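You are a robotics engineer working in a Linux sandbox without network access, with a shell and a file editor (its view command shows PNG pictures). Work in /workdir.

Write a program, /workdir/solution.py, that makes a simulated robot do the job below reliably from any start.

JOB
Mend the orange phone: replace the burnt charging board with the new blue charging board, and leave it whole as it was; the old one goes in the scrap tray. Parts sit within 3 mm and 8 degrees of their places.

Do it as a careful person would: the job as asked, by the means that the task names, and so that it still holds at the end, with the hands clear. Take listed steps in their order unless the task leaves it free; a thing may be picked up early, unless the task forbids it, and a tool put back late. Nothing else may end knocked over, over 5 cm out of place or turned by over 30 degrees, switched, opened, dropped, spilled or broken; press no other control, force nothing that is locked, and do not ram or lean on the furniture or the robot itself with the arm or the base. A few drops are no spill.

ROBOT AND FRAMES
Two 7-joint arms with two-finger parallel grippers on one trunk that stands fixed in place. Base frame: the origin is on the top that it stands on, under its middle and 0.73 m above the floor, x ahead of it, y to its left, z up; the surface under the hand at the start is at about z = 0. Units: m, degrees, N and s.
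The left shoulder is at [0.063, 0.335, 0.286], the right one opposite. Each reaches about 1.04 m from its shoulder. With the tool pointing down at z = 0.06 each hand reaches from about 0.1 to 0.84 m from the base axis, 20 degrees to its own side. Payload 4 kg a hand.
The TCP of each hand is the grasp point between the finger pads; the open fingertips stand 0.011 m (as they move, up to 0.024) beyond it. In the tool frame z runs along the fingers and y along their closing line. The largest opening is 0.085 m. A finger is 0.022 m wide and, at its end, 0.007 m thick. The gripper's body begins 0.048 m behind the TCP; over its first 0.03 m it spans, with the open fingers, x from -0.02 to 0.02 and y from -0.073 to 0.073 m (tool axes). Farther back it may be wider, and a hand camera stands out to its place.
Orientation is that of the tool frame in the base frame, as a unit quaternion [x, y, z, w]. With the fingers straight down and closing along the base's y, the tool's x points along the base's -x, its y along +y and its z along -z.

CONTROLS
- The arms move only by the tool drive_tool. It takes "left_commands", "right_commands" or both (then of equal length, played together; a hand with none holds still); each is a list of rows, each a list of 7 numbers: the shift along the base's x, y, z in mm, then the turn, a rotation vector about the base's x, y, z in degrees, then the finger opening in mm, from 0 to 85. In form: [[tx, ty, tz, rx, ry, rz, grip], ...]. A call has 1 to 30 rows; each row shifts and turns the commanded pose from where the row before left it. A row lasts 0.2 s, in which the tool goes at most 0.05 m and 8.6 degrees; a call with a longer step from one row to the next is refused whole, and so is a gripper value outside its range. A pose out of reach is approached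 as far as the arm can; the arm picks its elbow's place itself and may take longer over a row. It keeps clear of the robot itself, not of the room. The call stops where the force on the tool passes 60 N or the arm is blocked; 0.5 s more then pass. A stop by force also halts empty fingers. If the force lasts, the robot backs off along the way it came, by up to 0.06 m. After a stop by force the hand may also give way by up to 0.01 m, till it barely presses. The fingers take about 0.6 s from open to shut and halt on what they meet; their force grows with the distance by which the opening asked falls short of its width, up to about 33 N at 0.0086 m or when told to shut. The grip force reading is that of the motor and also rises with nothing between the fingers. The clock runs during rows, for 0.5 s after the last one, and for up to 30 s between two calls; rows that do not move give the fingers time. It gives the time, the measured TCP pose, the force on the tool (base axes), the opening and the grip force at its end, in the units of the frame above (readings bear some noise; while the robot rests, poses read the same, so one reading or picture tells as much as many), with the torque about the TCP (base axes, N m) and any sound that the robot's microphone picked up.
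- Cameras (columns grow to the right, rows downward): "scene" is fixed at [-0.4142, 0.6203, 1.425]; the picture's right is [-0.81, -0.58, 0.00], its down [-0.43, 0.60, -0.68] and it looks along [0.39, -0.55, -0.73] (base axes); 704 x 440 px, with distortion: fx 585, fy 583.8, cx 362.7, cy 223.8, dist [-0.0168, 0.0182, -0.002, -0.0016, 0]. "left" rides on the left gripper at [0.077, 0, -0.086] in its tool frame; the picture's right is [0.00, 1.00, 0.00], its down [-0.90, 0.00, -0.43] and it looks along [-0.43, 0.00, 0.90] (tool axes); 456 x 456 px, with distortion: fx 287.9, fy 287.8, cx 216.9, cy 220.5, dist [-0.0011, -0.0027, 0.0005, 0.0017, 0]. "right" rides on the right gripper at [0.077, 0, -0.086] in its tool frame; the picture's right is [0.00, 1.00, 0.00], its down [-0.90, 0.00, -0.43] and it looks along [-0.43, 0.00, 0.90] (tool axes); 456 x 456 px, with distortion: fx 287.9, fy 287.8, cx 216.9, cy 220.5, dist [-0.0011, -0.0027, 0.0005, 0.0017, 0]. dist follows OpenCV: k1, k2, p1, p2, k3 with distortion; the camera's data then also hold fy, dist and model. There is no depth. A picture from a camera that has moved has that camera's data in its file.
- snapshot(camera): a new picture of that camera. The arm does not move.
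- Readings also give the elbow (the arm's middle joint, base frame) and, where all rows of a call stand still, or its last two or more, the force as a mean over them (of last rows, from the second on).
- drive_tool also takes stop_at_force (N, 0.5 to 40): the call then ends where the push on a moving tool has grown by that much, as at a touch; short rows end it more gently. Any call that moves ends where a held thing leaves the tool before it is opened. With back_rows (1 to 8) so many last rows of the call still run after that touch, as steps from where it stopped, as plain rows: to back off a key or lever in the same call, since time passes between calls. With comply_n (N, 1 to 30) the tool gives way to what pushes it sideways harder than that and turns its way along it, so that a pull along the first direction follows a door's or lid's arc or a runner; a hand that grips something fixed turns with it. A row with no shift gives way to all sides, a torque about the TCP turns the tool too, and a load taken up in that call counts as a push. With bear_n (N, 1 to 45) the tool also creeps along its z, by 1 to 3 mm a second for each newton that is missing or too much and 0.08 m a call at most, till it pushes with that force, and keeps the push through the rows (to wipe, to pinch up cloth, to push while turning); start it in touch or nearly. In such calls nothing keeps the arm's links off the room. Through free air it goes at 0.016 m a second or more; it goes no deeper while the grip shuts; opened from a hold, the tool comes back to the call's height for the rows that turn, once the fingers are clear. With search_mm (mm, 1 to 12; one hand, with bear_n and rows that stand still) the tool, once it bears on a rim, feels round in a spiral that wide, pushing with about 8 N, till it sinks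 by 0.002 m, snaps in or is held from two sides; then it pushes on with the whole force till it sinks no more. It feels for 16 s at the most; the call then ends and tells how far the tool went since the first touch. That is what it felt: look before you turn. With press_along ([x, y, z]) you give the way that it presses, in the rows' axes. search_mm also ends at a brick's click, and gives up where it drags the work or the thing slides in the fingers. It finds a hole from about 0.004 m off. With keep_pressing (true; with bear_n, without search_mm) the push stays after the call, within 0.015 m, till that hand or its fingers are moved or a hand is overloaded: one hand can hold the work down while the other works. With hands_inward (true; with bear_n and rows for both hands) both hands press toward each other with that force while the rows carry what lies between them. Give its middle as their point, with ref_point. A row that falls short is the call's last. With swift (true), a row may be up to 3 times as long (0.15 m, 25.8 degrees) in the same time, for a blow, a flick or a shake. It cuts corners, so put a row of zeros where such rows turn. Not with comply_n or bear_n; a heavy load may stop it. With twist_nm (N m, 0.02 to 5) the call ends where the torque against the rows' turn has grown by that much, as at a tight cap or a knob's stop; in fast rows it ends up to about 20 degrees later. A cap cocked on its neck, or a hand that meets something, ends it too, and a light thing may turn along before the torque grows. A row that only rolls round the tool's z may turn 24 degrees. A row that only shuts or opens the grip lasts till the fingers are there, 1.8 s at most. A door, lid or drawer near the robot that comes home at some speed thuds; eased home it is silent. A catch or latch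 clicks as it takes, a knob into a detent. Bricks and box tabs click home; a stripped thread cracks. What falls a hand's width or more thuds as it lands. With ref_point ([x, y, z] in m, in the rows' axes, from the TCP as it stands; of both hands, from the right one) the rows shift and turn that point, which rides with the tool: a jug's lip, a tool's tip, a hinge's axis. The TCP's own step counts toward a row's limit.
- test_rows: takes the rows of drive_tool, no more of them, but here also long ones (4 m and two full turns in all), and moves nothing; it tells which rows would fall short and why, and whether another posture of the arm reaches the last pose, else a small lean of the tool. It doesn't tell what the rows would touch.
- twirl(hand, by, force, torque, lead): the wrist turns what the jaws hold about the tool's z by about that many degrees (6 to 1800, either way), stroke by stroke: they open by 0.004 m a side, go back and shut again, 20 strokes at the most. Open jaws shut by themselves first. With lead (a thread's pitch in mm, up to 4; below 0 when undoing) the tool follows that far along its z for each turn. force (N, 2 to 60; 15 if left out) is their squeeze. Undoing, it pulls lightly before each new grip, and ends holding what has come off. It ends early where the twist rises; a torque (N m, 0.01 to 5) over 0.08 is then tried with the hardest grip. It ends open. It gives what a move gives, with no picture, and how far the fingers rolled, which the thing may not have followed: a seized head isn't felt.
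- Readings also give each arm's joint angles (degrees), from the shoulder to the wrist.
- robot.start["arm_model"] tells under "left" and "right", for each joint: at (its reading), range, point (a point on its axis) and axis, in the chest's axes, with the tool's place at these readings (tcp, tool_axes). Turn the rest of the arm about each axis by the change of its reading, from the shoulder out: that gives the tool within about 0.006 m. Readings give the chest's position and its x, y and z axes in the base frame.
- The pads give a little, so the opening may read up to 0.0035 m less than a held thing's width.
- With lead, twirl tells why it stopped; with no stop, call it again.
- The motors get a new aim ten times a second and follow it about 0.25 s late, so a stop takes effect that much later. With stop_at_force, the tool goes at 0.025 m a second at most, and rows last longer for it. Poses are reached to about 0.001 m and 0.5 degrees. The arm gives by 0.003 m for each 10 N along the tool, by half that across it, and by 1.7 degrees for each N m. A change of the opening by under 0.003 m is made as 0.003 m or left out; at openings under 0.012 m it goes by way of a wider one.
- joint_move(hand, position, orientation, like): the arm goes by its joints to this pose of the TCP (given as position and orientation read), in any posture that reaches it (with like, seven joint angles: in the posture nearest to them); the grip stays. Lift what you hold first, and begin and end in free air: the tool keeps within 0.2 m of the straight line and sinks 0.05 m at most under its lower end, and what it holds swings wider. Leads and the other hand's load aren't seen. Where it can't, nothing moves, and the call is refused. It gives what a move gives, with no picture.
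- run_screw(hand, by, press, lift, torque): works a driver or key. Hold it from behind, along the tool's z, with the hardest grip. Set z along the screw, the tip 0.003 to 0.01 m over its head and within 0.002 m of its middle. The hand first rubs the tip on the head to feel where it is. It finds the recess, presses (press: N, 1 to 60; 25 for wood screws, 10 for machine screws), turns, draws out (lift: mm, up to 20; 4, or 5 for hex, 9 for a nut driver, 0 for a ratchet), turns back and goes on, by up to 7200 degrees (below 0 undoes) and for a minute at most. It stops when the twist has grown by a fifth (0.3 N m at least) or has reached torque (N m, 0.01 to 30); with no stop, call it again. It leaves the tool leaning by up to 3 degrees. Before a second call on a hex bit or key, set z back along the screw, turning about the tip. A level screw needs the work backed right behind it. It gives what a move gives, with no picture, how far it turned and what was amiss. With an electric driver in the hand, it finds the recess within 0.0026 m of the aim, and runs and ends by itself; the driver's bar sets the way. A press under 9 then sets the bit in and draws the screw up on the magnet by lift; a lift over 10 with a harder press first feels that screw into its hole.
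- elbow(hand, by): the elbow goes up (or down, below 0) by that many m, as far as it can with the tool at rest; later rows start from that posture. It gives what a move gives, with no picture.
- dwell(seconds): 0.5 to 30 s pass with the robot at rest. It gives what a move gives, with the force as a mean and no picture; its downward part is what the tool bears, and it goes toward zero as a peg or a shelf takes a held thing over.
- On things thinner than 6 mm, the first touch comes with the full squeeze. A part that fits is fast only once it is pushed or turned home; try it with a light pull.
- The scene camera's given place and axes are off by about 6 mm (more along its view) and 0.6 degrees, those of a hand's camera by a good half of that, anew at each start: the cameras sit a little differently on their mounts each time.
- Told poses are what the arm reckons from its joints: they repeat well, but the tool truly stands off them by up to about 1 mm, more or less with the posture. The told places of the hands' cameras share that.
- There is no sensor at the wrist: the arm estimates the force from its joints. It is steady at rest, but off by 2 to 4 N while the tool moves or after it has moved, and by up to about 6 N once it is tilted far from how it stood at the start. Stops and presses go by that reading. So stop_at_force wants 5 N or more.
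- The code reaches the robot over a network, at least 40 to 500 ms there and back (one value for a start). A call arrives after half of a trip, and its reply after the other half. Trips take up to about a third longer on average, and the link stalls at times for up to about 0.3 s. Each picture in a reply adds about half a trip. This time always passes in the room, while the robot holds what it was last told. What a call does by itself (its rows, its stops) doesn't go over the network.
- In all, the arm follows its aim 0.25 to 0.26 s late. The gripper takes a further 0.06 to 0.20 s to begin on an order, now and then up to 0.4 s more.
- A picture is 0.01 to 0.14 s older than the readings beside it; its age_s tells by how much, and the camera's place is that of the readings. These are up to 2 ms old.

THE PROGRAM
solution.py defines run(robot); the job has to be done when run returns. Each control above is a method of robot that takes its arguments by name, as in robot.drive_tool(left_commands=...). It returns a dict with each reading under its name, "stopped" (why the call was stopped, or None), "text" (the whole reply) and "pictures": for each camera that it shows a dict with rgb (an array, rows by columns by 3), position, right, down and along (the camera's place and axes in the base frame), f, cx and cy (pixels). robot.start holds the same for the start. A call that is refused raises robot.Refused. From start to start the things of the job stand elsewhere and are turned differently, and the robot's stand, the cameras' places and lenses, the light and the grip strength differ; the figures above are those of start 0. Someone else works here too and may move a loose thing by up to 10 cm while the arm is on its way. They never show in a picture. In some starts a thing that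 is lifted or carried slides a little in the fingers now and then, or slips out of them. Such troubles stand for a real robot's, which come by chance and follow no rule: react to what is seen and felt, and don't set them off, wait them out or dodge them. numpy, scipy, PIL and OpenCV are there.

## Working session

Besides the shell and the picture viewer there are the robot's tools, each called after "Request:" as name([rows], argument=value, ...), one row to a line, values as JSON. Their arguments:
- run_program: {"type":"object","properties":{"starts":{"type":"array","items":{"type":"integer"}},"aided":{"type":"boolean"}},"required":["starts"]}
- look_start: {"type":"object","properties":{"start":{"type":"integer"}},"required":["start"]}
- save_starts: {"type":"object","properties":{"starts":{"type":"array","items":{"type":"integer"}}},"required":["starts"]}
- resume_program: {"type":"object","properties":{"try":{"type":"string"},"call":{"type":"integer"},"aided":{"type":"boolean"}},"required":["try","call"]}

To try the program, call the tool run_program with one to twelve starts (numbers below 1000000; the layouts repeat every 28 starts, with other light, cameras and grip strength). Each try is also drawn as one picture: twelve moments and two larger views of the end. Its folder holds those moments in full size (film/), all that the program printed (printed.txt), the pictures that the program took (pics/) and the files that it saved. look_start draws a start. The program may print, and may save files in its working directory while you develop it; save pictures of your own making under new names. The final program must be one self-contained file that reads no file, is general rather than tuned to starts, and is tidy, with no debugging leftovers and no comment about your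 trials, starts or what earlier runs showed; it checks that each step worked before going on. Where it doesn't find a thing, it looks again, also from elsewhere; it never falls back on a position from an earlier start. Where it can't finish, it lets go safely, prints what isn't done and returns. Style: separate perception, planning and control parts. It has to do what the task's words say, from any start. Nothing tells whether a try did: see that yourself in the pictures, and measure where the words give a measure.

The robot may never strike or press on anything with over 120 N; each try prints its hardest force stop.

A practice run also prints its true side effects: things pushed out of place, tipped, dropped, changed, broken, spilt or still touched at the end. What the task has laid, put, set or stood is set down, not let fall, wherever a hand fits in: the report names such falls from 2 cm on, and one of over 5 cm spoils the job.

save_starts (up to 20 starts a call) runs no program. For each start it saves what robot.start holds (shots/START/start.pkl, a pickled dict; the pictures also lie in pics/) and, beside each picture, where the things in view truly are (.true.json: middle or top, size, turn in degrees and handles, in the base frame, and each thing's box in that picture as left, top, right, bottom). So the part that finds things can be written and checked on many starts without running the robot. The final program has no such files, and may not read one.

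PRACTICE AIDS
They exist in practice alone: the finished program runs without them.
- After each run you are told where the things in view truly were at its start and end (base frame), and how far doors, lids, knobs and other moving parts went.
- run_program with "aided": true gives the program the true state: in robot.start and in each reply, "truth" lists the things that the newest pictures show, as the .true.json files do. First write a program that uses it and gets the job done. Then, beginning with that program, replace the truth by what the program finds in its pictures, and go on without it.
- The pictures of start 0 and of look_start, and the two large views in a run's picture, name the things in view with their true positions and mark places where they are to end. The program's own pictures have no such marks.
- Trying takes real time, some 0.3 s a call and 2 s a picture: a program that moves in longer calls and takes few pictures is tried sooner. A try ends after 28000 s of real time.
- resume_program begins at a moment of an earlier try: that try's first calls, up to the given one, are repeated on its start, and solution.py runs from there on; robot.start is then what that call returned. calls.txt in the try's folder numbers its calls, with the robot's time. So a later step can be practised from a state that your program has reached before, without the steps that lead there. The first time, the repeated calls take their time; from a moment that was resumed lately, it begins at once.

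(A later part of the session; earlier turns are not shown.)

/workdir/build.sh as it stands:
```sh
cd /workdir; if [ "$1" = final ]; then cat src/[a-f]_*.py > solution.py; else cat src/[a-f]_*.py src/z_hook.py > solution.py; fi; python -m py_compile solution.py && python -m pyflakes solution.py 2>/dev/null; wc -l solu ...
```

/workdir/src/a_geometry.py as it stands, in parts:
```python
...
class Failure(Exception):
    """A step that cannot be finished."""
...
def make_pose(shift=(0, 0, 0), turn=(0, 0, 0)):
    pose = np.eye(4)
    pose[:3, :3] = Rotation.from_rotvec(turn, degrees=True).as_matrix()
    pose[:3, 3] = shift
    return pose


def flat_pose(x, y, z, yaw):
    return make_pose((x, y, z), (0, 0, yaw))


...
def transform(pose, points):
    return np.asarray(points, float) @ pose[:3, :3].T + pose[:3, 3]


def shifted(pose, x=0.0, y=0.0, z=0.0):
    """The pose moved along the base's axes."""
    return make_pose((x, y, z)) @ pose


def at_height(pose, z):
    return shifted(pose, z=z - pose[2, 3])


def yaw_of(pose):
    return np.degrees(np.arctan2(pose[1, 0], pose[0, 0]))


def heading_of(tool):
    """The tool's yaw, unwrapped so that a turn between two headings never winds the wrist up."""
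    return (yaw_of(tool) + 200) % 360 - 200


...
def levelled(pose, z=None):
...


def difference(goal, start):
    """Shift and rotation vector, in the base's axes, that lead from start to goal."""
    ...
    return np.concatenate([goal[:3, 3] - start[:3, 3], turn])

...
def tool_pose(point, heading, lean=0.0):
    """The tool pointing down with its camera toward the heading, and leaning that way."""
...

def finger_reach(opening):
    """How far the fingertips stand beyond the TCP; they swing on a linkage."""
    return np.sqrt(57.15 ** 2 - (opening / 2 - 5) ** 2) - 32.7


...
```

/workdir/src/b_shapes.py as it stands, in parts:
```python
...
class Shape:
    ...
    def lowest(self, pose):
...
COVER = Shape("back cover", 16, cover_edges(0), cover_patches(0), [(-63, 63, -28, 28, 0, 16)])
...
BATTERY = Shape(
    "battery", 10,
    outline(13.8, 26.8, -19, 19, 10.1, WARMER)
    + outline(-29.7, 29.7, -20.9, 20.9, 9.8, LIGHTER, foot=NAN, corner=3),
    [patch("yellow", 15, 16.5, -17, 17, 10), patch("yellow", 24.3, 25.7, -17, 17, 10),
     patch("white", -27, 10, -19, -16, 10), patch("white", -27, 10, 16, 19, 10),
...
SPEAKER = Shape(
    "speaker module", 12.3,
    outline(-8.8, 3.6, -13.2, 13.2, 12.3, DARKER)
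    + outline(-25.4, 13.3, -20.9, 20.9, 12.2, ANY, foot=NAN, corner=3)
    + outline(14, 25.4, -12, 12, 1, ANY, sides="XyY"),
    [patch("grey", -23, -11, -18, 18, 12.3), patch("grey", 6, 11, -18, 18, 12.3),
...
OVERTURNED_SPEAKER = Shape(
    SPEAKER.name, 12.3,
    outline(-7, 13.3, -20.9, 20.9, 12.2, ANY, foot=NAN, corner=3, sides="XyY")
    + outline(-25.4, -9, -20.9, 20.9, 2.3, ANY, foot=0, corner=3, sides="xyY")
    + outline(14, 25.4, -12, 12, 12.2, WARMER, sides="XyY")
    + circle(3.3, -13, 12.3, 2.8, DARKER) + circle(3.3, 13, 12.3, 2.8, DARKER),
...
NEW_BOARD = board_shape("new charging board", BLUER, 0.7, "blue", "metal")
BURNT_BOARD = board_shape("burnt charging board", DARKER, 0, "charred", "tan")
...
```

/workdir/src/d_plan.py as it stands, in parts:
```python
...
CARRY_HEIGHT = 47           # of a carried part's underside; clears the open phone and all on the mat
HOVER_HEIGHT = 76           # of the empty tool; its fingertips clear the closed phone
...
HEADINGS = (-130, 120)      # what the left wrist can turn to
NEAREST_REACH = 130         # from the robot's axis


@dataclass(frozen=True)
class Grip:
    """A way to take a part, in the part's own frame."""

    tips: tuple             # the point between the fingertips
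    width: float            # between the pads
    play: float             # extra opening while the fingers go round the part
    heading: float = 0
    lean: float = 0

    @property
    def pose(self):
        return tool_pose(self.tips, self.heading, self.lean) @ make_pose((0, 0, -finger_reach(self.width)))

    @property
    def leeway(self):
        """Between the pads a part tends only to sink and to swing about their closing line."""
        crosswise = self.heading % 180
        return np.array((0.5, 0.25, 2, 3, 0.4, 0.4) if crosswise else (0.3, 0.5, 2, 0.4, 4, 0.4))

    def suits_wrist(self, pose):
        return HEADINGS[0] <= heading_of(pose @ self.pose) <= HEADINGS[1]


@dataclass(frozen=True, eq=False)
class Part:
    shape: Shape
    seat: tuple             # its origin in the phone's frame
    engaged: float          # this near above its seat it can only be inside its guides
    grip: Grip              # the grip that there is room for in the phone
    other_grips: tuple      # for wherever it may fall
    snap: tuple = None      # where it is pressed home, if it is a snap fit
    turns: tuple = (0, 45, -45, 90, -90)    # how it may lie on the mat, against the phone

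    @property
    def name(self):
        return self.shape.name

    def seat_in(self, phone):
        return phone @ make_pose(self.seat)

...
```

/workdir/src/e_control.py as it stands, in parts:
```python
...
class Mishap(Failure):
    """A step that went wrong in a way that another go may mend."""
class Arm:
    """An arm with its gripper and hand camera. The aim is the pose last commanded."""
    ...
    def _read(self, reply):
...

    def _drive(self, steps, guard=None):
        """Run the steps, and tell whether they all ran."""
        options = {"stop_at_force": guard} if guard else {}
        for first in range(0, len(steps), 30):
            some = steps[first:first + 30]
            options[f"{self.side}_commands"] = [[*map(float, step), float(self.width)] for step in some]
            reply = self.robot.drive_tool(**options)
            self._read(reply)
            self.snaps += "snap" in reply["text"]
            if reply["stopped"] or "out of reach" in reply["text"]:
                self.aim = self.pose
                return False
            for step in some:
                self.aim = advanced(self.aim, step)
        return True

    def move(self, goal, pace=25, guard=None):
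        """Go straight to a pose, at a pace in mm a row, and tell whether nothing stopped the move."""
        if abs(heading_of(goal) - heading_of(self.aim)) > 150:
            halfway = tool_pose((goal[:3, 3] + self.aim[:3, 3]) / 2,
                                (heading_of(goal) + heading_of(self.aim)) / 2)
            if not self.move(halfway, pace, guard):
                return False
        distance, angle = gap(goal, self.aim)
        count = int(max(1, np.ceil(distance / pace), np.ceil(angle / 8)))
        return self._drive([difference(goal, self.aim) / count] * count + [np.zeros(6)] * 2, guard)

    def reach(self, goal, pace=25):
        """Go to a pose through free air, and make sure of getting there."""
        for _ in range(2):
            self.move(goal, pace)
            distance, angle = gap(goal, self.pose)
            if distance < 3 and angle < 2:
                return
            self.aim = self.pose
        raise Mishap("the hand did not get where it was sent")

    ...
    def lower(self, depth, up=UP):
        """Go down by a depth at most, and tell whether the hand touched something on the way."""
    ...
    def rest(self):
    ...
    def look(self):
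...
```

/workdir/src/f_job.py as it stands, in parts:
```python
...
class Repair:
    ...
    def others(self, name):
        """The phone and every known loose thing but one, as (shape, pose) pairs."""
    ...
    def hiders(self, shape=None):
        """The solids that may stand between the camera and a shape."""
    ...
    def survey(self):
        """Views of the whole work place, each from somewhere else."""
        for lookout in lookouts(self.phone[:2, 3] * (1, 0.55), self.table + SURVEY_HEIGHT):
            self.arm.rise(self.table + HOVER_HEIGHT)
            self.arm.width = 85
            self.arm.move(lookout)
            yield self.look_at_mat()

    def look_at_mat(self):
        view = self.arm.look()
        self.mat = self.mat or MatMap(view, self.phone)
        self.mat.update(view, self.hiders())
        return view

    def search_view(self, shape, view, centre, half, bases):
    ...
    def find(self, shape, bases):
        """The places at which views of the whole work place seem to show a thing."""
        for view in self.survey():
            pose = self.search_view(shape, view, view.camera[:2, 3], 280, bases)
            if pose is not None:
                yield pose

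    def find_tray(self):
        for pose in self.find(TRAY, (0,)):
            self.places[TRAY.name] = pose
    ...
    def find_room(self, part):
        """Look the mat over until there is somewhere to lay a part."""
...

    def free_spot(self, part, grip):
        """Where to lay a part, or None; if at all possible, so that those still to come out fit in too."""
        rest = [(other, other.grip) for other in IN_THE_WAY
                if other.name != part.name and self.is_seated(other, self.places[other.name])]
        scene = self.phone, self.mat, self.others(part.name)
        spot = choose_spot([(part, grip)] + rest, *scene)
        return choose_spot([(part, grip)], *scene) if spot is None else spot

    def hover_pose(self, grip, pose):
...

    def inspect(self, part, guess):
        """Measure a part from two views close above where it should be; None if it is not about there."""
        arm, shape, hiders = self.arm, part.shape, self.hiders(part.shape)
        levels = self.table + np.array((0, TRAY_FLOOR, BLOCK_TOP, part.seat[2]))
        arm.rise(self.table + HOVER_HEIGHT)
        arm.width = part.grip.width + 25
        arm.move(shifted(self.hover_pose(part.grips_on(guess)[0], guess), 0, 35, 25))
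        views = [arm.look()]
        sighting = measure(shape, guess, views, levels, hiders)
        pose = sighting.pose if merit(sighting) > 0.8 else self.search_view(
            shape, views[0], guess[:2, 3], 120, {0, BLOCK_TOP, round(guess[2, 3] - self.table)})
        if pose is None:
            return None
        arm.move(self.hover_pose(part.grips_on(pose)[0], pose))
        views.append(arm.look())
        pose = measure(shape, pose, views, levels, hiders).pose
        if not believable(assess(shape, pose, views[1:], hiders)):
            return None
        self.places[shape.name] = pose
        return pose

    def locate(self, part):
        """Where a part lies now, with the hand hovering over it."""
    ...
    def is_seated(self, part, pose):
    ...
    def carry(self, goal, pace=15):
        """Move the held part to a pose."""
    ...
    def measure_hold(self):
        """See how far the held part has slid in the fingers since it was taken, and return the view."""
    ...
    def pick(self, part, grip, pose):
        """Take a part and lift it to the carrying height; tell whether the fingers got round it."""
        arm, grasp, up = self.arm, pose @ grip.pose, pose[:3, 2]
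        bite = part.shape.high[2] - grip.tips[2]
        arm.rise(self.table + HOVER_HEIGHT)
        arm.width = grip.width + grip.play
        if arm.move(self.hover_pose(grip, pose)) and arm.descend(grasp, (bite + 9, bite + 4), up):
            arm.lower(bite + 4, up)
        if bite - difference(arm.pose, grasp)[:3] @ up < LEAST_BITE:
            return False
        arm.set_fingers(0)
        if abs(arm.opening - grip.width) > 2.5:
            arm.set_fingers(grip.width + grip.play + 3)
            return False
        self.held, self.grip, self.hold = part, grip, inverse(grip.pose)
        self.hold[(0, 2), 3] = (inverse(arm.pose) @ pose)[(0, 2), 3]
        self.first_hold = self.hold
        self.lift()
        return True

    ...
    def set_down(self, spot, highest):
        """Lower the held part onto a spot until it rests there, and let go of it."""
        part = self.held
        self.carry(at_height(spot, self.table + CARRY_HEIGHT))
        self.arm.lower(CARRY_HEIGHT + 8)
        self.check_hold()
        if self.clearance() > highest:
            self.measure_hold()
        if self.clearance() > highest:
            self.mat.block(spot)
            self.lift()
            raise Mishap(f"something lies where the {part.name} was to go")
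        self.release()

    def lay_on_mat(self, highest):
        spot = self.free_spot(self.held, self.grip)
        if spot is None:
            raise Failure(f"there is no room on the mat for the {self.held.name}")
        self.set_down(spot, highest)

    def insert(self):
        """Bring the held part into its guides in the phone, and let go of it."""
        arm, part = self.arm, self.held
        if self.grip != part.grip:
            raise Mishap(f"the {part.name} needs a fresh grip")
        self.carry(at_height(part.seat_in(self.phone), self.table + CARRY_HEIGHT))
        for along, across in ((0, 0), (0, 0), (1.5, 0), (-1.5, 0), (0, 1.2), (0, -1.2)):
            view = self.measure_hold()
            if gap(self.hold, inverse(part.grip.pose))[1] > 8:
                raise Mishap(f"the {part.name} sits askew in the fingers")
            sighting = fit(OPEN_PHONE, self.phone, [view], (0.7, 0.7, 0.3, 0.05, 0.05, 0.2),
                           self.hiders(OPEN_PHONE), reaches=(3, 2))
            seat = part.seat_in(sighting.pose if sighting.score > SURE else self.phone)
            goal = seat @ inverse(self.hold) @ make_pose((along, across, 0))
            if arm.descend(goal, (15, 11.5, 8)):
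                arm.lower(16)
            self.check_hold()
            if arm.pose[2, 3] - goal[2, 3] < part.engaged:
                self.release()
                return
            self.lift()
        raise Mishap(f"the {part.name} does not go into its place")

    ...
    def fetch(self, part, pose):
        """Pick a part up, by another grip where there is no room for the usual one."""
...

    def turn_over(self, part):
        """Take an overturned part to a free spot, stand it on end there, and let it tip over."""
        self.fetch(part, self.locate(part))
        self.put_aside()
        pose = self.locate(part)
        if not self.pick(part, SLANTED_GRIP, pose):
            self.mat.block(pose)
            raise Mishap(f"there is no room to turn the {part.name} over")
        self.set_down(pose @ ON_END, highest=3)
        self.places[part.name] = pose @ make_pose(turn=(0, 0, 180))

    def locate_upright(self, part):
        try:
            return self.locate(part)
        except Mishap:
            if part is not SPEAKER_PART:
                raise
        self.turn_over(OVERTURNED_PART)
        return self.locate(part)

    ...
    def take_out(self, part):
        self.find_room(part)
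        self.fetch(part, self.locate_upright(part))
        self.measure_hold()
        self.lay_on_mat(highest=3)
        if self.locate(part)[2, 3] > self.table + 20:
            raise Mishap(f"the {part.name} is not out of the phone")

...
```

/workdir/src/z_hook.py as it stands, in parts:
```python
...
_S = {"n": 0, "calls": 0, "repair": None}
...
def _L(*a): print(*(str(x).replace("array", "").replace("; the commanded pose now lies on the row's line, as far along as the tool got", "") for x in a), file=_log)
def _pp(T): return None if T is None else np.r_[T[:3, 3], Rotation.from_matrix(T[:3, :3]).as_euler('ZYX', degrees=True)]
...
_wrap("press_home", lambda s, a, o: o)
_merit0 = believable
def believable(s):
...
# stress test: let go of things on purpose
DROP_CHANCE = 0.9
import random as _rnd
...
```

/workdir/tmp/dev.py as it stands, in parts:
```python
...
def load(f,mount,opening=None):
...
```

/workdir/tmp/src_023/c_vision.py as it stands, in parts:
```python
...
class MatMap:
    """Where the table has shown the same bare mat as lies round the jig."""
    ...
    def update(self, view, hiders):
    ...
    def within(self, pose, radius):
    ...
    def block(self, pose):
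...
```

```bash
cd /workdir && cat tmp/lg.sh; grep -n "STEP\|FAIL\|FORCED\|>> pick\|>> inspect" runs/027_start59/log.txt | tail -60 | cut -c1-220; ls runs/027_start59 | tail -12
```

```text
# usage: lg.sh run 'from-regex' 'to-regex' 'filter'
awk -v a="$2" -v b="$3" '$0~a{f=1} f&&$0~b&&!($0~a){exit} f' runs/$1/log.txt | sed 's/charging //; s/put_in\///; s/take_out\///; s/\/reach\/move//; s/\/move//; s/  */ /g; s/\[ /[/g' | grep -E "$4" | cut -c1-190
530:  >> inspect ('speaker module', ([ 160.95, -273.21,   34.55,   -3.07,  -17.5 ,    0.11]), 'seat', ([ -3.15,   1.98,   8.7 ,  -3.38, -17.47,   0.1 ]))
533:  >> pick ('speaker module', False, (2, 0, 3.8), 0)
539:  >> inspect ('speaker module', ([ 160.98, -272.85,   34.06,   -3.33,  -16.9 ,    0.99]), 'seat', ([ -3.11,   2.35,   8.21,  -3.64, -16.86,   0.98]))
542:  >> pick ('speaker module', False, (-6, 0, 4), 90)
548:  >> inspect ('speaker module', ([ 160.45, -272.87,   33.35,   -3.39,  -16.47,    0.86]), 'seat', ([ -3.65,   2.33,   7.5 ,  -3.7 , -16.44,   0.85]))
551:  >> pick ('speaker module', False, (2, 0, 4), 0)
557:  >> inspect ('speaker module', ([ 160.37, -272.84,   33.27,   -3.53,  -16.61,    1.55]), 'seat', ([ -3.72,   2.36,   7.42,  -3.84, -16.58,   1.54]))
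559:  >> pick ('speaker module', False, (-6, 0, 4), 270)
565:  >> inspect ('speaker module', ([ 159.93, -272.98,   32.45,   -3.46,  -16.19,    1.1 ]), 'seat', ([ -4.17,   2.22,   6.6 ,  -3.77, -16.16,   1.09]))
566:  !! FAIL put_in the fingers cannot get round the speaker module
572:  >> inspect ('speaker module', ([ 159.82, -272.92,   32.38,   -3.56,  -16.1 ,    1.27]), 'seat', ([ -4.28,   2.29,   6.53,  -3.86, -16.07,   1.25]))
575:  >> pick ('speaker module', False, (2, 0, 3.8), 0)
581:  >> inspect ('speaker module', ([ 159.54, -273.17,   32.03,   -3.38,  -16.  ,    0.88]), 'seat', ([ -4.55,   2.04,   6.18,  -3.69, -15.96,   0.87]))
584:  >> pick ('speaker module', False, (-6, 0, 4), 90)
590:  >> inspect ('speaker module', ([ 161.07, -272.61,   34.18,   -3.6 ,  -17.04,    1.29]), 'seat', ([ -3.03,   2.59,   8.33,  -3.91, -17.  ,   1.28]))
593:  >> pick ('speaker module', False, (2, 0, 4), 0)
599:  >> inspect ('speaker module', ([ 160.54, -272.84,   33.41,   -3.08,  -16.94,    0.73]), 'seat', ([ -3.56,   2.36,   7.56,  -3.39, -16.91,   0.72]))
601:  >> pick ('speaker module', False, (-6, 0, 4), 270)
607:  >> inspect ('speaker module', ([ 161.1 , -273.02,   34.32,   -2.8 ,  -17.09,    0.32]), 'seat', ([ -3.  ,   2.17,   8.47,  -3.11, -17.06,   0.31]))
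608:  !! FAIL put_in the fingers cannot get round the speaker module
614:  >> inspect ('speaker module', ([ 160.61, -272.76,   33.79,   -3.67,  -16.83,    1.41]), 'seat', ([ -3.49,   2.44,   7.94,  -3.98, -16.8 ,   1.4 ]))
617:  >> pick ('speaker module', False, (2, 0, 3.8), 0)
623:  >> inspect ('speaker module', ([ 160.14, -273.07,   32.78,   -3.64,  -16.31,    0.95]), 'seat', ([ -3.96,   2.14,   6.93,  -3.95, -16.28,   0.94]))
626:  >> pick ('speaker module', False, (-6, 0, 4), 90)
632:  >> inspect ('speaker module', ([ 160.44, -273.08,   33.34,   -3.25,  -16.54,    0.21]), 'seat', ([ -3.65,   2.12,   7.49,  -3.55, -16.51,   0.2 ]))
635:  >> pick ('speaker module', False, (2, 0, 4), 0)
641:  >> inspect ('speaker module', ([ 159.78, -273.04,   32.39,   -3.51,  -16.42,    1.15]), 'seat', ([ -4.31,   2.16,   6.54,  -3.82, -16.38,   1.14]))
643:  >> pick ('speaker module', False, (-6, 0, 4), 270)
649:  >> inspect ('speaker module', ([ 160.02, -272.84,   33.39,   -3.48,  -16.99,    1.75]), 'seat', ([ -4.08,   2.37,   7.54,  -3.79, -16.96,   1.74]))
650:  !! FAIL put_in the fingers cannot get round the speaker module
656:  >> inspect ('speaker module', ([ 159.88, -272.97,   32.64,   -3.62,  -16.05,    1.47]), 'seat', ([ -4.22,   2.24,   6.79,  -3.93, -16.02,   1.46]))
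659:  >> pick ('speaker module', False, (2, 0, 3.8), 0)
665:  >> inspect ('speaker module', ([ 159.49, -272.92,   31.89,   -3.65,  -15.85,    1.39]), 'seat', ([ -4.6 ,   2.29,   6.04,  -3.96, -15.82,   1.37]))
668:  >> pick ('speaker module', False, (-6, 0, 4), 90)
674:  >> inspect ('speaker module', ([ 160.76, -272.66,   33.88,   -3.92,  -16.79,    1.73]), 'seat', ([ -3.33,   2.54,   8.03,  -4.23, -16.76,   1.72]))
677:  >> pick ('speaker module', False, (2, 0, 4), 0)
683:  >> inspect ('speaker module', ([ 160.98, -273.04,   34.19,   -3.02,  -16.97,    0.23]), 'seat', ([ -3.12,   2.16,   8.34,  -3.33, -16.94,   0.22]))
685:  >> pick ('speaker module', False, (-6, 0, 4), 270)
691:  >> inspect ('speaker module', ([ 160.33, -272.83,   33.34,   -3.8 ,  -16.41,    1.69]), 'seat', ([ -3.76,   2.37,   7.49,  -4.1 , -16.37,   1.67]))
692:  !! FAIL put_in the fingers cannot get round the speaker module
698:  >> inspect ('speaker module', ([ 160.23, -272.82,   33.01,   -3.67,  -16.47,    1.56]), 'seat', ([ -3.86,   2.38,   7.16,  -3.98, -16.43,   1.55]))
701:  >> pick ('speaker module', False, (2, 0, 3.8), 0)
707:  >> inspect ('speaker module', ([ 160.4 , -272.91,   33.26,   -3.59,  -16.47,    0.87]), 'seat', ([ -3.69,   2.29,   7.41,  -3.9 , -16.44,   0.85]))
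710:  >> pick ('speaker module', False, (-6, 0, 4), 90)
716:  >> inspect ('speaker module', ([ 160.15, -272.58,   32.9 ,   -3.36,  -16.4 ,    1.32]), 'seat', ([ -3.94,   2.62,   7.05,  -3.67, -16.37,   1.31]))
719:  >> pick ('speaker module', False, (2, 0, 4), 0)
725:  >> inspect ('speaker module', ([ 159.66, -273.09,   31.77,   -3.42,  -16.2 ,    1.25]), 'seat', ([ -4.44,   2.12,   5.93,  -3.73, -16.17,   1.24]))
727:  >> pick ('speaker module', False, (-6, 0, 4), 270)
733:  >> inspect ('speaker module', ([ 160.23, -272.74,   32.84,   -3.73,  -16.29,    1.38]), 'seat', ([ -3.87,   2.47,   6.99,  -4.04, -16.25,   1.37]))
734:  !! FAIL put_in the fingers cannot get round the speaker module
740:  >> inspect ('speaker module', ([ 159.98, -272.93,   32.67,   -3.69,  -16.38,    1.28]), 'seat', ([ -4.11,   2.27,   6.83,  -4.  , -16.35,   1.27]))
743:  >> pick ('speaker module', False, (2, 0, 3.8), 0)
749:  >> inspect ('speaker module', ([ 159.65, -273.08,   32.35,   -3.55,  -16.09,    1.12]), 'seat', ([ -4.45,   2.13,   6.5 ,  -3.86, -16.06,   1.11]))
752:  >> pick ('speaker module', False, (-6, 0, 4), 90)
758:  >> inspect ('speaker module', ([ 159.77, -272.86,   32.47,   -3.58,  -16.72,    1.37]), 'seat', ([ -4.33,   2.35,   6.62,  -3.89, -16.69,   1.35]))
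761:  >> pick ('speaker module', False, (2, 0, 4), 0)
767:  >> inspect ('speaker module', ([ 159.76, -273.04,   32.23,   -3.48,  -16.41,    0.86]), 'seat', ([ -4.34,   2.17,   6.38,  -3.79, -16.38,   0.85]))
769:  >> pick ('speaker module', False, (-6, 0, 4), 270)
775:  >> inspect ('speaker module', ([ 159.38, -273.08,   32.03,   -3.65,  -16.42,    1.38]), 'seat', ([ -4.71,   2.12,   6.18,  -3.96, -16.39,   1.37]))
776:  !! FAIL put_in the fingers cannot get round the speaker module
v143.pkl
v144.pkl
v145.pkl
v146.pkl
v147.pkl
v148.pkl
v149.pkl
v150.pkl
v151.pkl
v152.pkl
v153.pkl
v154.pkl
```

```bash
cd /workdir && sed -n 518,566p runs/027_start59/log.txt | sed 's/put_in\///; s/  */ /g' | cut -c1-260; cat > tmp/show.py <<'E'
import sys,pickle,numpy as np,cv2
run=sys.argv[1]; ims=[]
for n in sys.argv[2:]:
    d=pickle.load(open(f'runs/{run}/v{int(n):03d}.pkl','rb')); im=d['pic']['rgb'].copy(); cv2.putText(im,n,(5,20),0,0.6,(255,255,255),2); ims.append(im)
    for t in d['truth'] or []:
        if 'speak' in str(t.get('name',t))[:40]: print(n,t)
while len(ims)%min(3,len(ims)): ims.append(0*ims[0])
k=min(3,len(ims))
cv2.imwrite('tmp/a.png',np.vstack([np.hstack(ims[i:i+k]) for i in range(0,len(ims),k)])[...,::-1])
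E
```

```text
 327 t618 fetch/locate/inspect/move p[ 162.2 -237. 101. ] h-3.4 F[-0.5 -0.9 -1.5] o67.2 
 VIEW 93 call 328 fetch/locate/inspect
 329 t620 fetch/locate/inspect/move p[ 162.2 -271.3 75.7] h-4.4 F[-0.2 -0.4 -0.9] o67.2 
 VIEW 94 call 330 fetch/locate/inspect
 merit 0.84 1.00 inspect
 >> inspect ('speaker module', ([ 159.44, -273. , 31.82, -3.68, -15.68, 1.29]), 'seat', ([ -4.65, 2.2 , 5.97, -3.98, -15.65, 1.28]))
 !! FAIL put_in the fingers cannot get round the speaker module
 331 t622 locate_upright/locate/inspect/move p[ 160.4 -238.3 100.7] h-3.4 F[-0.3 0.2 -2.5] o67.2 
 VIEW 95 call 332 locate_upright/locate/inspect
 333 t623 locate_upright/locate/inspect/move p[ 161.6 -272.6 76.1] h-3.9 F[ 0.4 -0.8 -1.4] o67.2 
 VIEW 96 call 334 locate_upright/locate/inspect
 merit 0.89 1.00 inspect
 >> inspect ('speaker module', ([ 160.95, -273.21, 34.55, -3.07, -17.5 , 0.11]), 'seat', ([ -3.15, 1.98, 8.7 , -3.38, -17.47, 0.1 ]))
 335 t625 fetch/pick/move p[ 162.5 -273.2 75.6] h-3.0 F[ 0. -0.5 -1. ] o46.1 
 336 t626 fetch/pick/descend/move p[ 158.8 -273.2 76.4] h-3.0 F[-0.5 -0.1 -1. ] o46.1 ['left hand out of reach, approached as far as the arm can: row 2 (row 2: the arm would meet the other arm; short by 0.003 m and 4.0 degrees)']
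 >> pick ('speaker module', False, (2, 0, 3.8), 0)
 337 t628 fetch/locate/inspect/move p[ 163. -237.9 100.4] h-2.7 F[ 0. -0.8 -2.3] o67.2 
 VIEW 97 call 338 fetch/locate/inspect
 339 t630 fetch/locate/inspect/move p[ 163.8 -272.2 75.1] h-4.1 F[-0.1 0.6 -1.5] o67.2 
 VIEW 98 call 340 fetch/locate/inspect
 merit 0.88 1.00 inspect
 >> inspect ('speaker module', ([ 160.98, -272.85, 34.06, -3.33, -16.9 , 0.99]), 'seat', ([ -3.11, 2.35, 8.21, -3.64, -16.86, 0.98]))
 341 t634 fetch/pick/move p[ 155.1 -272.3 75.1] h87.0 F[-0.3 -0.4 -1.2] o47.3 
 342 t635 fetch/pick/descend/move p[ 153.5 -271.8 75.2] h87.0 F[-0.4 -0.2 -1.6] o47.3 ['left hand out of reach, approached as far as the arm can: row 2 (row 2: the arm would meet the other arm; short by 0.003 m and 4.0 degrees)']
 >> pick ('speaker module', False, (-6, 0, 4), 90)
 343 t638 fetch/locate/inspect/move p[ 163. -238.3 100.5] h-3.4 F[ 0.4 -1. -1.1] o67.2 
 VIEW 99 call 344 fetch/locate/inspect
 345 t640 fetch/locate/inspect/move p[ 163.4 -272.8 75. ] h-4.2 F[ 0.4 -0.6 -0.5] o67.2 
 VIEW 100 call 346 fetch/locate/inspect
 merit 0.90 1.00 inspect
 >> inspect ('speaker module', ([ 160.45, -272.87, 33.35, -3.39, -16.47, 0.86]), 'seat', ([ -3.65, 2.33, 7.5 , -3.7 , -16.44, 0.85]))
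 347 t642 fetch/pick/move p[ 162. -273.4 75. ] h-3.6 F[ 0.6 0. -1.2] o49.9 
 348 t643 fetch/pick/descend/move p[ 159.6 -273.6 74.9] h-3.4 F[ 0.4 -0.8 -0.8] o49.9 ['left hand out of reach, approached as far as the arm can: row 2 (row 2: the arm would meet the other arm; short by 0.003 m and 4.0 degrees)']
 >> pick ('speaker module', False, (2, 0, 4), 0)
 349 t644 fetch/locate/inspect/move p[ 161.8 -237.8 101.6] h-3.4 F[-0.1 0.5 -1. ] o67.2 
 VIEW 101 call 350 fetch/locate/inspect
 351 t646 fetch/locate/inspect/move p[ 162. -272.7 76.1] h-4.4 F[ 0.7 0.5 -0.5] o67.2 
 VIEW 102 call 352 fetch/locate/inspect
 merit 0.90 1.00 inspect
 >> inspect ('speaker module', ([ 160.37, -272.84, 33.27, -3.53, -16.61, 1.55]), 'seat', ([ -3.72, 2.36, 7.42, -3.84, -16.58, 1.54]))
 353 t648 fetch/pick/move p[ 159.9 -272.1 75.9] h-26.6 F[ 0.1 0.3 -1. ] o47.3 ["left hand out of reach, approached as far as the arm can: row 4 (row 4: the arm would meet the robot's body; short by 0.001 m and 7.0 degrees)"]
 >> pick ('speaker module', False, (-6, 0, 4), 270)
 354 t650 fetch/locate/inspect/move p[ 162.6 -238.4 100.9] h-3.6 F[-0.4 -0.6 -1.3] o67.2 
 VIEW 103 call 355 fetch/locate/inspect
 356 t652 fetch/locate/inspect/move p[ 162.8 -272.9 75.9] h-4.0 F[ 0.2 1.3 -0.5] o67.2 
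 VIEW 104 call 357 fetch/locate/inspect
 merit 0.89 1.00 inspect
 >> inspect ('speaker module', ([ 159.93, -272.98, 32.45, -3.46, -16.19, 1.1 ]), 'seat', ([ -4.17, 2.22, 6.6 , -3.77, -16.16, 1.09]))
 !! FAIL put_in the fingers cannot get round the speaker module
```

```bash
cd /workdir && python --version && cp -r src tmp/src_027 && cat tmp/spots.py | head -40 && python - <<'E'
import re
p='src/d_plan.py'; s=open(p).read()
a=s.index('@dataclass(frozen=True)\nclass Grip'); 
s=s[:a]+'''@dataclass(frozen=True)
class Grip:
    """A way to take a part, in the part's own frame."""

    tips: tuple             # the point between the fingertips
    width: float            # between the pads
    play: float             # extra opening while the fingers go round the part
    heading: float = 0
    lean: float = 0

    @property
    def pose(self):
        return tool_pose(self.tips, self.heading, self.lean) @ make_pose((0, 0, -finger_reach(self.width)))

    @property
    def leeway(self):
        """Between the pads a part tends only to sink and to swing about their closing line."""
        crosswise = self.heading % 180
        return np.array((0.5, 0.25, 2, 3, 0.4, 0.4) if crosswise else (0.3, 0.5, 2, 0.4, 4, 0.4))

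    def suits_wrist(self, pose):
        return HEADINGS[0] <= heading_of(pose @ self.pose) <= HEADINGS[1]

    def plumb(self, pose):
        """The same grip, with the tool as upright as the pads allow on a part at this pose."""
        ahead, _, up = (pose @ flat_pose(0, 0, 0, self.heading))[2, :3]
        return replace(self, lean=np.degrees(np.arctan2(ahead, up)))


@dataclass(frozen=True, eq=False)
class Part:
    shape: Shape
    seat: tuple             # its origin in the phone's frame
    engaged: float          # this near above its seat it can only be inside its guides
    grip: Grip              # the grip that there is room for in the phone
    other_grips: tuple      # for wherever it may fall
    snap: tuple = None      # where it is pressed home, if it is a snap fit

    @property
    def name(self):
        return self.shape.name

    def seat_in(self, phone):
        return phone @ make_pose(self.seat)

    def grips_on(self, pose):
        """The grips, either way round, that the wrist can turn to; the usual one first."""
        grips = [replace(grip, heading=grip.heading + turn)
                 for turn in (0, 180) for grip in (self.grip, *self.other_grips)]
        grips += [grip.plumb(pose) for grip in grips if abs(grip.plumb(pose).lean) > 6]
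        return [grip for grip in grips if grip.suits_wrist(pose)]


def board_part(shape, height):
    """A board is taken low down by its socket. The lean keeps the wrist off the other arm's base."""
    return Part(shape, (-48.2, 0, 26), 3.5, Grip((-2.4, 6.5, height), 13.9, 7, heading=90, lean=4.5),
                (Grip((-2.4, 9, 3), 13.9, 3.5, heading=90),))


COVER_PART = Part(COVER, (0, 0, 26), 2.3, Grip((0, 0, 2.5), 56, 11),
                  (Grip((35, 0, 4), 56, 7), Grip((-35, 0, 4), 56, 7)), snap=(0, 0, 16))
# With so little play, the fingertips come to rest on the phone's rim and not outside it.
BATTERY_PART = Part(BATTERY, (15, 0, 27.4), 2.1, Grip((0, 0, 2.6), 42, 4),
                    (Grip((0, 0, 2.6), 60, 8, heading=90), Grip((18, 0, 3), 42, 8), Grip((-18, 0, 3), 42, 8)))
SPEAKER_PART = Part(SPEAKER, (-31, 0, 26), 3, Grip((2, 0, 3.8), 42, 4),
                    (Grip((-6, 0, 4), 38.9, 8, heading=90), Grip((2, 0, 4), 42, 8)), snap=(3, 0, 12.3))
BURNT_PART, NEW_PART = board_part(BURNT_BOARD, 3.1), board_part(NEW_BOARD, 3.6)
IN_THE_WAY = (COVER_PART, BATTERY_PART, SPEAKER_PART)

# The speaker module is chunky enough to roll over if it falls. Taken at a slant and stood on its
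# thin end, it tips back the right way up. The tipping grip is where the hand then stands.
OVERTURNED_PART = replace(SPEAKER_PART, shape=OVERTURNED_SPEAKER, grip=Grip((3, 0, 2), 42, 8),
                          other_grips=(Grip((9, 0, 3), 42, 4), Grip((-3, 0, 3), 42, 4)))
SLANTED_GRIP = Grip((-3, 0, 7.3), 42, 10, lean=35)
TIPPING_GRIP = Grip((20, 0, 22.5), 42, 10, lean=-57)


def lookouts(centre, height):
    """Tool poses from which the camera looks down on the table round a point."""
    for offset in ((0, 0), (-40, 70), (30, -70), (-60, -20)):
        yield tool_pose((*(np.array(centre) + offset), height), 0, -15)


def fitting(free, margin, pose, x0, x1, y0, y1):
    """The cells about which a rectangle, drawn in a pose's frame, lies on free cells with a margin."""
    corners = transform(pose, [(x0, y0, 0), (x1, y0, 0), (x1, y1, 0), (x0, y1, 0)])[:, 1::-1] / MatMap.CELL
    half = int(np.abs(corners).max() + margin / MatMap.CELL) + 2
    corners = np.int32(half + 0.5 + corners)
    kernel = cv2.fillConvexPoly(np.zeros((2 * half + 1,) * 2, np.float32), corners, 1)
    cv2.polylines(kernel, [corners], True, 1, thickness=round(2 * margin / MatMap.CELL))
    return cv2.filter2D(np.float32(~free), -1, kernel) < 0.5


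class SpotPlanner:
    """Chooses where on the mat to lay a part, among low things given as (shape, pose) pairs.

    A load is a shape with the grips that there must be room for.
    """

    def __init__(self, phone, mat, things):
        self.phone, self.mat, self.things = phone, mat, things
        self.offered = {turn: np.linalg.norm(mat.points, axis=-1) < NEAREST_REACH for turn in TURNS}

    def spots(self, loads):
        """Poses for the first load, the best first; if at all possible they leave room for the rest."""
        for some in (loads, loads[:1]):
            while choice := self._choose(some):
                turn, spot = choice
                self.offered[turn] |= self.mat.within(spot, 25)
                yield spot

    def _choose(self, loads):
        anchors = transform(self.phone, [(0, 0, 0), (-300, 300, 0), (300, 300, 0), (-300, 0, 0), (300, 0, 0)])
        for margin, anchor in product((12, 9, 6, 3), anchors):
            choices, things = [], list(self.things)
            for shape, grips in loads:
                choices.append(self._nearest(shape, grips, anchor, margin, things))
                if choices[-1] is None:
                    break
                things.append((shape, choices[-1][1]))
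            else:
                return choices[0]
        return None

    def _nearest(self, shape, grips, anchor, margin, things):
        """The turn and pose nearest to an anchor with room for a shape, the fingers and the hand above."""
        mat, (x0, y0, _), (x1, y1, _) = self.mat, shape.low, shape.high
        outside = np.min([other.outside(pose, mat.points) for other, pose in things], axis=0)
        empty, low = mat.bare & mat.usable & (outside > 3), mat.bare | (outside < 35)
        best, least = None, np.inf
        for turn in TURNS:
            pose = flat_pose(0, 0, 0, yaw_of(self.phone) + turn)
            if not all(grip.suits_wrist(pose) and (pose @ grip.pose)[0, 2] > -OUTWARD_LEAN for grip in grips):
                continue
            roomy = fitting(empty, margin, pose, x0, x1, y0, y1) & ~self.offered[turn]
            for grip in set(grips):
                hand, fingers = pose @ flat_pose(*grip.tips, grip.heading), grip.width / 2 + 14
                overhang = 140 * np.sin(np.radians(grip.lean))
                roomy &= (fitting(empty, margin, hand, -12, 12, -fingers, fingers)
                          & fitting(low, margin, hand, -12, 12, -50, 50)
                          & fitting(low, margin, hand, min(overhang, 0), max(overhang, 0) + 65, -25, 25))
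            points = mat.points[roomy]
            costs = np.linalg.norm(points - anchor, axis=1) + 60 * bool(turn)
            if len(points) and costs.min() < least:
                best, least = (turn, shifted(pose, *points[costs.argmin()])), costs.min()
        return best


'''
s=s.replace('''NEAREST_REACH = 130         # from the robot's axis
''','''NEAREST_REACH = 130         # from the robot's axis
OUTWARD_LEAN = 0.3          # sine of the most that the hand leans toward the leaflets
TURNS = (0, 45, -45, 90, -90)   # how a part may lie on the mat, against the phone
''')
open(p,'w').write(s)

p='src/e_control.py'; s=open(p).read()
old=s[s.index('    def move(self, goal'):s.index('    def reach(self')]
new='''    def move(self, goal, pace=25, guard=None):
        """Go straight to a pose, at a pace in mm a row, and tell whether nothing stopped the move."""
        steps = []
        for leg in legs(self.aim, goal):
            count = int(max(1, np.ceil(np.linalg.norm(leg[:3]) / pace), np.ceil(np.linalg.norm(leg[3:]) / 8)))
            steps += [leg / count] * count
        return self._drive(steps + [np.zeros(6)] * 2, guard)

    def can_reach(self, poses):
        """Whether the arm could go through these poses; it does not move."""
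        steps = [leg for start, goal in zip([self.aim, *poses], poses) for leg in legs(start, goal)]
        return "fall short" not in self.robot.test_rows(**self._rows(steps))["text"]

'''
s=s.replace(old,new)
old=s[s.index('    def _drive(self'):s.index('            self._read(reply)')]
new='''    def _rows(self, steps):
        return {f"{self.side}_commands": [[*map(float, step), float(self.width)] for step in steps]}

    def _drive(self, steps, guard=None):
        """Run the steps, and tell whether they all ran."""
        options = {"stop_at_force": guard} if guard else {}
        for first in range(0, len(steps), 30):
            some = steps[first:first + 30]
            reply = self.robot.drive_tool(**self._rows(some), **options)
'''
s=s.replace(old,new)
open(p,'w').write(s)

p='src/a_geometry.py'; s=open(p).read()
s=s.replace('''def finger_reach(opening):''','''def legs(start, goal):
    """The steps between two tool poses; a wide turn is split so that it goes the way the wrist allows."""
    if abs(heading_of(goal) - heading_of(start)) < 150:
        return [difference(goal, start)]
    halfway = tool_pose((goal[:3, 3] + start[:3, 3]) / 2, (heading_of(goal) + heading_of(start)) / 2)
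    return legs(start, halfway) + legs(halfway, goal)


def finger_reach(opening):''')
open(p,'w').write(s)
E
```

```text
Python 3.13.15
exec(open('tmp/data.py').read())
ims=[]
for d in sorted(sum([glob.glob(a) for a in sys.argv[1:]],[])):
    v=next(v for v in run_views(d,5,9) if 'survey' in v.d['tag']); ph=v.phone
    mat=MatMap(v,ph); mat.update(v,[Solid(ph,CLOSED_PHONE.boxes)])
    others=[(OPEN_PHONE,ph),(TRAY,true_pose(v,'tray')),(NEW_BOARD,true_pose(v,'new blue'))]
    t=time.time(); laid=[]; ms=[]
    ns=nearest_spot
    def nearest_spot(part,anchor,margin,*a):
        global last; last=margin; return ns(part,anchor,margin,*a)
    for i in range(3):
        s=choose_spot(IN_THE_WAY[i:],ph,mat,others+laid); ms.append(last)
        if s is None: print('NONE'); break
        laid.append((IN_THE_WAY[i].shape,s))
    nearest_spot=ns
    print(d,f"{time.time()-t:.1f}s",ms,*[pp(s)[[0,1,3]].round() for _,s in laid])
    ims.append(draw(v,laid,S=0.9,crop=(230,170,200)))
sheet(ims,4)
```

```bash
cd /workdir && python - <<'E'
p='src/f_job.py'; s=open(p).read()
def rep(old,new,cnt=1):
    global s
    assert s.count(old)==cnt,(old,s.count(old)); s=s.replace(old,new)
rep('''            self.arm.move(lookout)
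            yield self.look_at_mat()

    def look_at_mat(self):
        view = self.arm.look()
        self.mat = self.mat or MatMap(view, self.phone)
        self.mat.update(view, self.hiders())
        return view
''','''            self.arm.move(lookout)
            yield self.arm.look()
''')
rep('''                if pose is not None:
                    self.places[shape.name] = pose
            if self.free_spot(part, part.grip) is not None:
                return
''','''                if pose is not None:
                    self.places[shape.name] = pose
            if self.free_spot(part, {part.grip}) is not None:
                return
''')
rep('''        for view in self.survey():
            for shape, base in''','''        for view in self.survey():
            self.mat = self.mat or MatMap(view, self.phone)
            self.mat.update(view, self.hiders())
            for shape, base in''')
a=s.index('    def free_spot('); b=s.index('    def inspect(')
s=s[:a]+'''    def free_spot(self, part, grips):
        """Where the hand has room and reach to hold a part on the mat by these grips, or None."""
        rest = [(other.shape, {other.grip}) for other in IN_THE_WAY
                if other.name != part.name and self.is_seated(other, self.places[other.name])]
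        planner = SpotPlanner(self.phone, self.mat, self.others(part.name))
        for spot in planner.spots([(part.shape, grips)] + rest):
            if all(self.arm.can_reach([self.over(spot @ grip.pose), spot @ grip.pose]) for grip in grips):
                return spot
        return None

    def over(self, tool):
        return at_height(tool, self.table + HOVER_HEIGHT)

    def viewpoint(self, part, pose):
        """The tool pose from which a part is best measured."""
        return self.over(levelled(pose) @ part.grips_on(levelled(pose))[0].pose)

'''+s[b:]
rep('''shifted(self.hover_pose(part.grips_on(guess)[0], guess), 0, 35, 25)''','''shifted(self.viewpoint(part, guess), 0, 35, 25)''')
rep('''self.hover_pose(part.grips_on(pose)[0], pose)''','''self.viewpoint(part, pose)''')
rep('''arm.move(self.hover_pose(grip, pose))''','''arm.move(self.over(grasp))''')
rep('''        self.carry(at_height(spot, self.table + CARRY_HEIGHT))
        self.arm.lower(CARRY_HEIGHT + 8)''','''        self.carry(shifted(spot, z=self.table + CARRY_HEIGHT - part.shape.lowest(spot)))
        self.arm.lower(CARRY_HEIGHT + 8)''')
a=s.index('    def lay_on_mat('); b=s.index('    def insert(')
s=s[:a]+'''    def spot_for_held(self, *grips):
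        spot = self.free_spot(self.held, set(grips))
        if spot is None:
            raise Failure(f"there is no room on the mat for the {self.held.name}")
        return spot

'''+s[b:]
rep('''            self.look_at_mat()
            self.lay_on_mat(highest=20)''','''            self.mat.update(self.arm.look(), self.hiders())
            self.set_down(self.spot_for_held(self.grip, self.held.grip), highest=20)''')
a=s.index('    def turn_over('); b=s.index('    def locate_upright(')
s=s[:a]+'''    def turn_over(self, part):
        """Take an overturned part at a slant, stand it on end, and let it tip over."""
        self.fetch(part, self.locate(part))
        self.set_down(self.spot_for_held(self.grip, SLANTED_GRIP), highest=3)
        pose = self.locate(part)
        if not self.pick(part, SLANTED_GRIP, pose):
            self.mat.block(pose)
            raise Mishap(f"there is no room to turn the {part.name} over")
        spot = self.spot_for_held(TIPPING_GRIP)
        self.set_down(spot @ TIPPING_GRIP.pose @ self.hold, highest=3)
        self.places[part.name] = spot @ make_pose(turn=(0, 0, 180))

'''+s[b:]
rep('''        self.find_room(part)
        self.fetch(part, self.locate_upright(part))
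        self.measure_hold()
        self.lay_on_mat(highest=3)
''','''        if not self.is_seated(part, self.places[part.name]):
            self.locate_upright(part)
        self.find_room(part)
        self.fetch(part, self.locate(part))
        self.measure_hold()
        self.set_down(self.spot_for_held(self.grip, part.grip), highest=3)
''')
open(p,'w').write(s)
p='src/z_hook.py'; s=open(p).read()
rep('''_merit0 = believable''','''_can0 = Arm.can_reach
def _can(self, poses):
    r = _can0(self, poses); _S["calls"] += 1
    if not r: _L("     cannot reach", _pp(poses[-1]))
    return r
Arm.can_reach = _can
_merit0 = believable''')
open(p,'w').write(s)
E
sh build.sh; grep -n "STEP\|FAIL\|FORCED\|>> pick" runs/027_start51/log.txt | head -30 | cut -c1-150; grep -n "turn_over" runs/027_start51/log.txt | head -3 | cut -c1-200;  head -5 runs/027_start51/calls.txt
```

```text
1410 solution.py
1:STEP find_phone ()
10:STEP measure_phone ()
37:STEP take_out back cover
58:  >> pick ('back cover', True, (0, 0, 2.5), 0)
73:STEP take_out battery
93:  >> pick ('battery', True, (0, 0, 2.6), 0)
108:STEP take_out speaker module
128:  >> pick ('speaker module', True, (2, 0, 3.8), 0)
133:  ## FORCED DROP speaker module [ 146.19 -203.57   47.05    0.33   -0.07   -0.01]
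136:  !! FAIL take_out the speaker module slipped out of the fingers
190:  >> pick ('speaker module', True, (3, 0, 2), 0)
205:  >> pick ('speaker module', False, (-3, 0, 7.3), 0)
206:  !! FAIL take_out there is no room to turn the speaker module over
257:  >> pick ('speaker module', True, (3, 0, 2), 0)
277:  >> pick ('speaker module', True, (-3, 0, 7.3), 0)
281:  !! FAIL take_out the hand did not get where it was sent
286:  ## FORCED DROP speaker module [148.08 -53.51  52.93 -80.71 -28.42   3.69]
289:  !! FAIL put_aside the speaker module slipped out of the fingers
318:  !! FAIL take_out there is no room on the mat for the speaker module
176:    98 t248 take_out/locate_upright/turn_over/locate/inspect/move p[ 150.3 -167.2  101.5] h0.6 F[-1.2 -0.4  1.5] o67.2  
177:  VIEW 31 call 99 take_out/locate_upright/turn_over/locate/inspect
180:    100 t253 take_out/locate_upright/turn_over/locate/inspect/move p[ 188.5 -191.9   76.1] h52.8 F[-1.9  0.2  1.6] o67.2  
1 1.8 s drive_tool
2 4.7 s drive_tool
3 7.2 s drive_tool
4 10.6 s drive_tool
5 13.9 s drive_tool
```

```bash
cd /workdir && sed -i 's/^DROP_CHANCE = 0.9/DROP_CHANCE = 0.0/' src/z_hook.py && cat >> src/z_hook.py <<'E'

FLIP = True
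def _flip(self, part):
    G1, G2 = Grip((-2, 0, 7.9), 42, 10, lean=40), Grip((20, 0, 22.5), 42, 10, lean=-66)
    self.fetch(part, self.locate(part)); self.set_down(self.spot_for_held(self.grip, G1), 3)
    pose = self.locate(part)
    if not self.pick(part, G1, pose): _L("  ## NO FLIP"); return
    spot = self.free_spot(part, {G2})
    if spot is None: _L("  ## NO FLIP"); return
    self.set_down(spot @ G2.pose @ self.hold, 5); self.places[part.name] = spot @ make_pose(turn=(0, 0, 180))
    _L("  ## FLIPPED")
_steps0 = Repair.steps
def _steps(self):
    s = _steps0(self)
    if FLIP: s.insert(5, ("flip", _flip.__get__(self), (SPEAKER_PART,)))
    return s
Repair.steps = _steps
E
sh build.sh
```

```text
1427 solution.py
```

Request:
run_program(starts=[69], aided=true)

```text
start 69: the program ran to its end; ended at 768 s after 310 calls; force stops 0; side effects: none; picture: runs/029_start69/film.png
truly, at the start (base frame, m): new blue charging board middle [0.202, -0.174, 0.018], turned -91.0 degrees; orange back cover middle [0.195, -0.275, 0.034], turned -90.0 degrees; scrap top [0.265, -0.065, 0.004], turned -90.0 degrees; leaflet middle [0.488, -0.14, 0.133], turned -74.0 degrees; scrap tray middle [0.265, -0.065, 0.009], turned -90.0 degrees; steel barrel middle [0.24, 0.085, 0.037], turned -90.0 degrees; brass nozzle middle [0.42, 0.13, 0.019], turned -90.0 degrees; knurled ring nut middle [0.33, 0.145, 0.014], turned -90.0 degrees; green round cell middle [0.242, -0.496, 0.037], turned -90.0 degrees; green round cell middle [0.242, -0.54, 0.037], turned -90.0 degrees; mica sleeve middle [0.24, 0.155, 0.025], turned -90.0 degrees; green round cell middle [0.198, -0.496, 0.037], turned -90.0 degrees; green round cell middle [0.242, -0.584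, 0.037], turned -90.0 degrees; white rest block middle [0.202, -0.174, 0.007], turned -91.0 degrees; perforated heat guard middle [0.42, 0.215, 0.016], turned -90.0 degrees; wooden cell block middle [0.22, -0.54, 0.008], turned -90.0 degrees
truly, at the end (base frame, m): orange back cover middle [0.195, -0.275, 0.034], turned -90.0 degrees; burnt charging board middle [0.265, -0.067, 0.008], turned -90.0 degrees; scrap top [0.265, -0.065, 0.004], turned -90.0 degrees; white rest block middle [0.202, -0.174, 0.007], turned -91.0 degrees; green round cell middle [0.198, -0.496, 0.037], turned -90.0 degrees; green round cell middle [0.242, -0.496, 0.037], turned -90.0 degrees; scrap tray middle [0.265, -0.065, 0.009], turned -90.0 degrees; yellow cell spacer middle [0.065, -0.48, 0.011], turned -90.0 degrees; green round cell middle [0.198, -0.54, 0.037], turned -90.0 degrees; green round cell middle [0.242, -0.54, 0.037], turned -90.0 degrees; wooden cell block middle [0.22, -0.54, 0.008], turned -90.0 degrees; leaflet middle [0.488, -0.14, 0.133], turned -74.0 degrees; green round cell middle [0.198, -0.584, 0.037], turned -90.0 degrees; green round cell middle [0.242, -0.584, 0.037], turned -90.0 degrees; leaflet middle [0.464, -0.73, 0.133], turned -90.0 degrees; black bottom cap middle [0.065, -0.595, 0.009], turned -90.0 degrees
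The phone is mended.
```

```bash
cd /workdir && cat > tmp/ev.sh <<'E'
# events of runs
for d in "$@"; do echo "== $d $(tail -1 $d/printed.txt | cut -c1-120)"; awk '/^STEP/{s=$0; shown=0} /FAIL|##|cannot reach|out of reach|pick.*False/{ if(!shown){print s; shown=1}; print}' $d/log.txt | sed 's/  */ /g; s/\[ /[/g; s/ module//; s/charging //; s/left hand out of reach, approached as far as the arm can: //' | awk '/cannot reach/{n++; next} {if(n){print " cannot reach x" n; n=0}; print} END{if(n)print " cannot reach x" n}' | cut -c1-${W:-150} | head -${N:-20}; done
E
sh tmp/ev.sh runs/029_*; grep -n "free_spot\|cannot" runs/029_start69/log.txt | cut -c1-150 | tail -32
```

```text
== runs/029_start69 The phone is mended.
STEP _flip speaker
 cannot reach x2
 ## FLIPPED
STEP put_in speaker
 cannot reach x1
44:  >> free_spot ('back cover', ([ 147.02, -100.78,   -0.23,   -0.18,    0.  ,    0.  ]))
60:  >> free_spot ('back cover', ([ 147.02, -100.78,   -0.23,   -0.18,    0.  ,    0.  ]))
79:  >> free_spot ('battery', ([ 264.02, -178.78,   -0.23,   -0.18,    0.  ,    0.  ]))
95:  >> free_spot ('battery', ([ 264.02, -178.78,   -0.23,   -0.18,    0.  ,    0.  ]))
114:  >> free_spot ('speaker module', ([ 132.02, -184.78,   -0.23,   89.82,    0.  ,    0.  ]))
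130:  >> free_spot ('speaker module', ([ 132.02, -184.78,   -0.23,   89.82,    0.  ,    0.  ]))
156:     cannot reach [ 131.98 -197.03   24.65  -90.18   40.   -180.  ]
157:  >> free_spot ('speaker module', ([ 141.02, -193.78,   -0.23,   89.82,    0.  ,    0.  ]))
176:     cannot reach [ 132.02 -185.03   31.28   89.82  -66.    180.  ]
177:  >> free_spot ('speaker module', ([ 132.02, -178.78,   -0.23,  -90.18,    0.  ,    0.  ]))
297:  >> free_spot ('speaker module', ([ 123.02, -190.78,   -0.23,   89.82,    0.  ,    0.  ]))
316:     cannot reach [ 123.02 -189.37   34.34   89.82  -57.    180.  ]
317:  >> free_spot ('speaker module', ([ 123.02, -184.78,   -0.23,  -90.18,    0.  ,    0.  ]))
```

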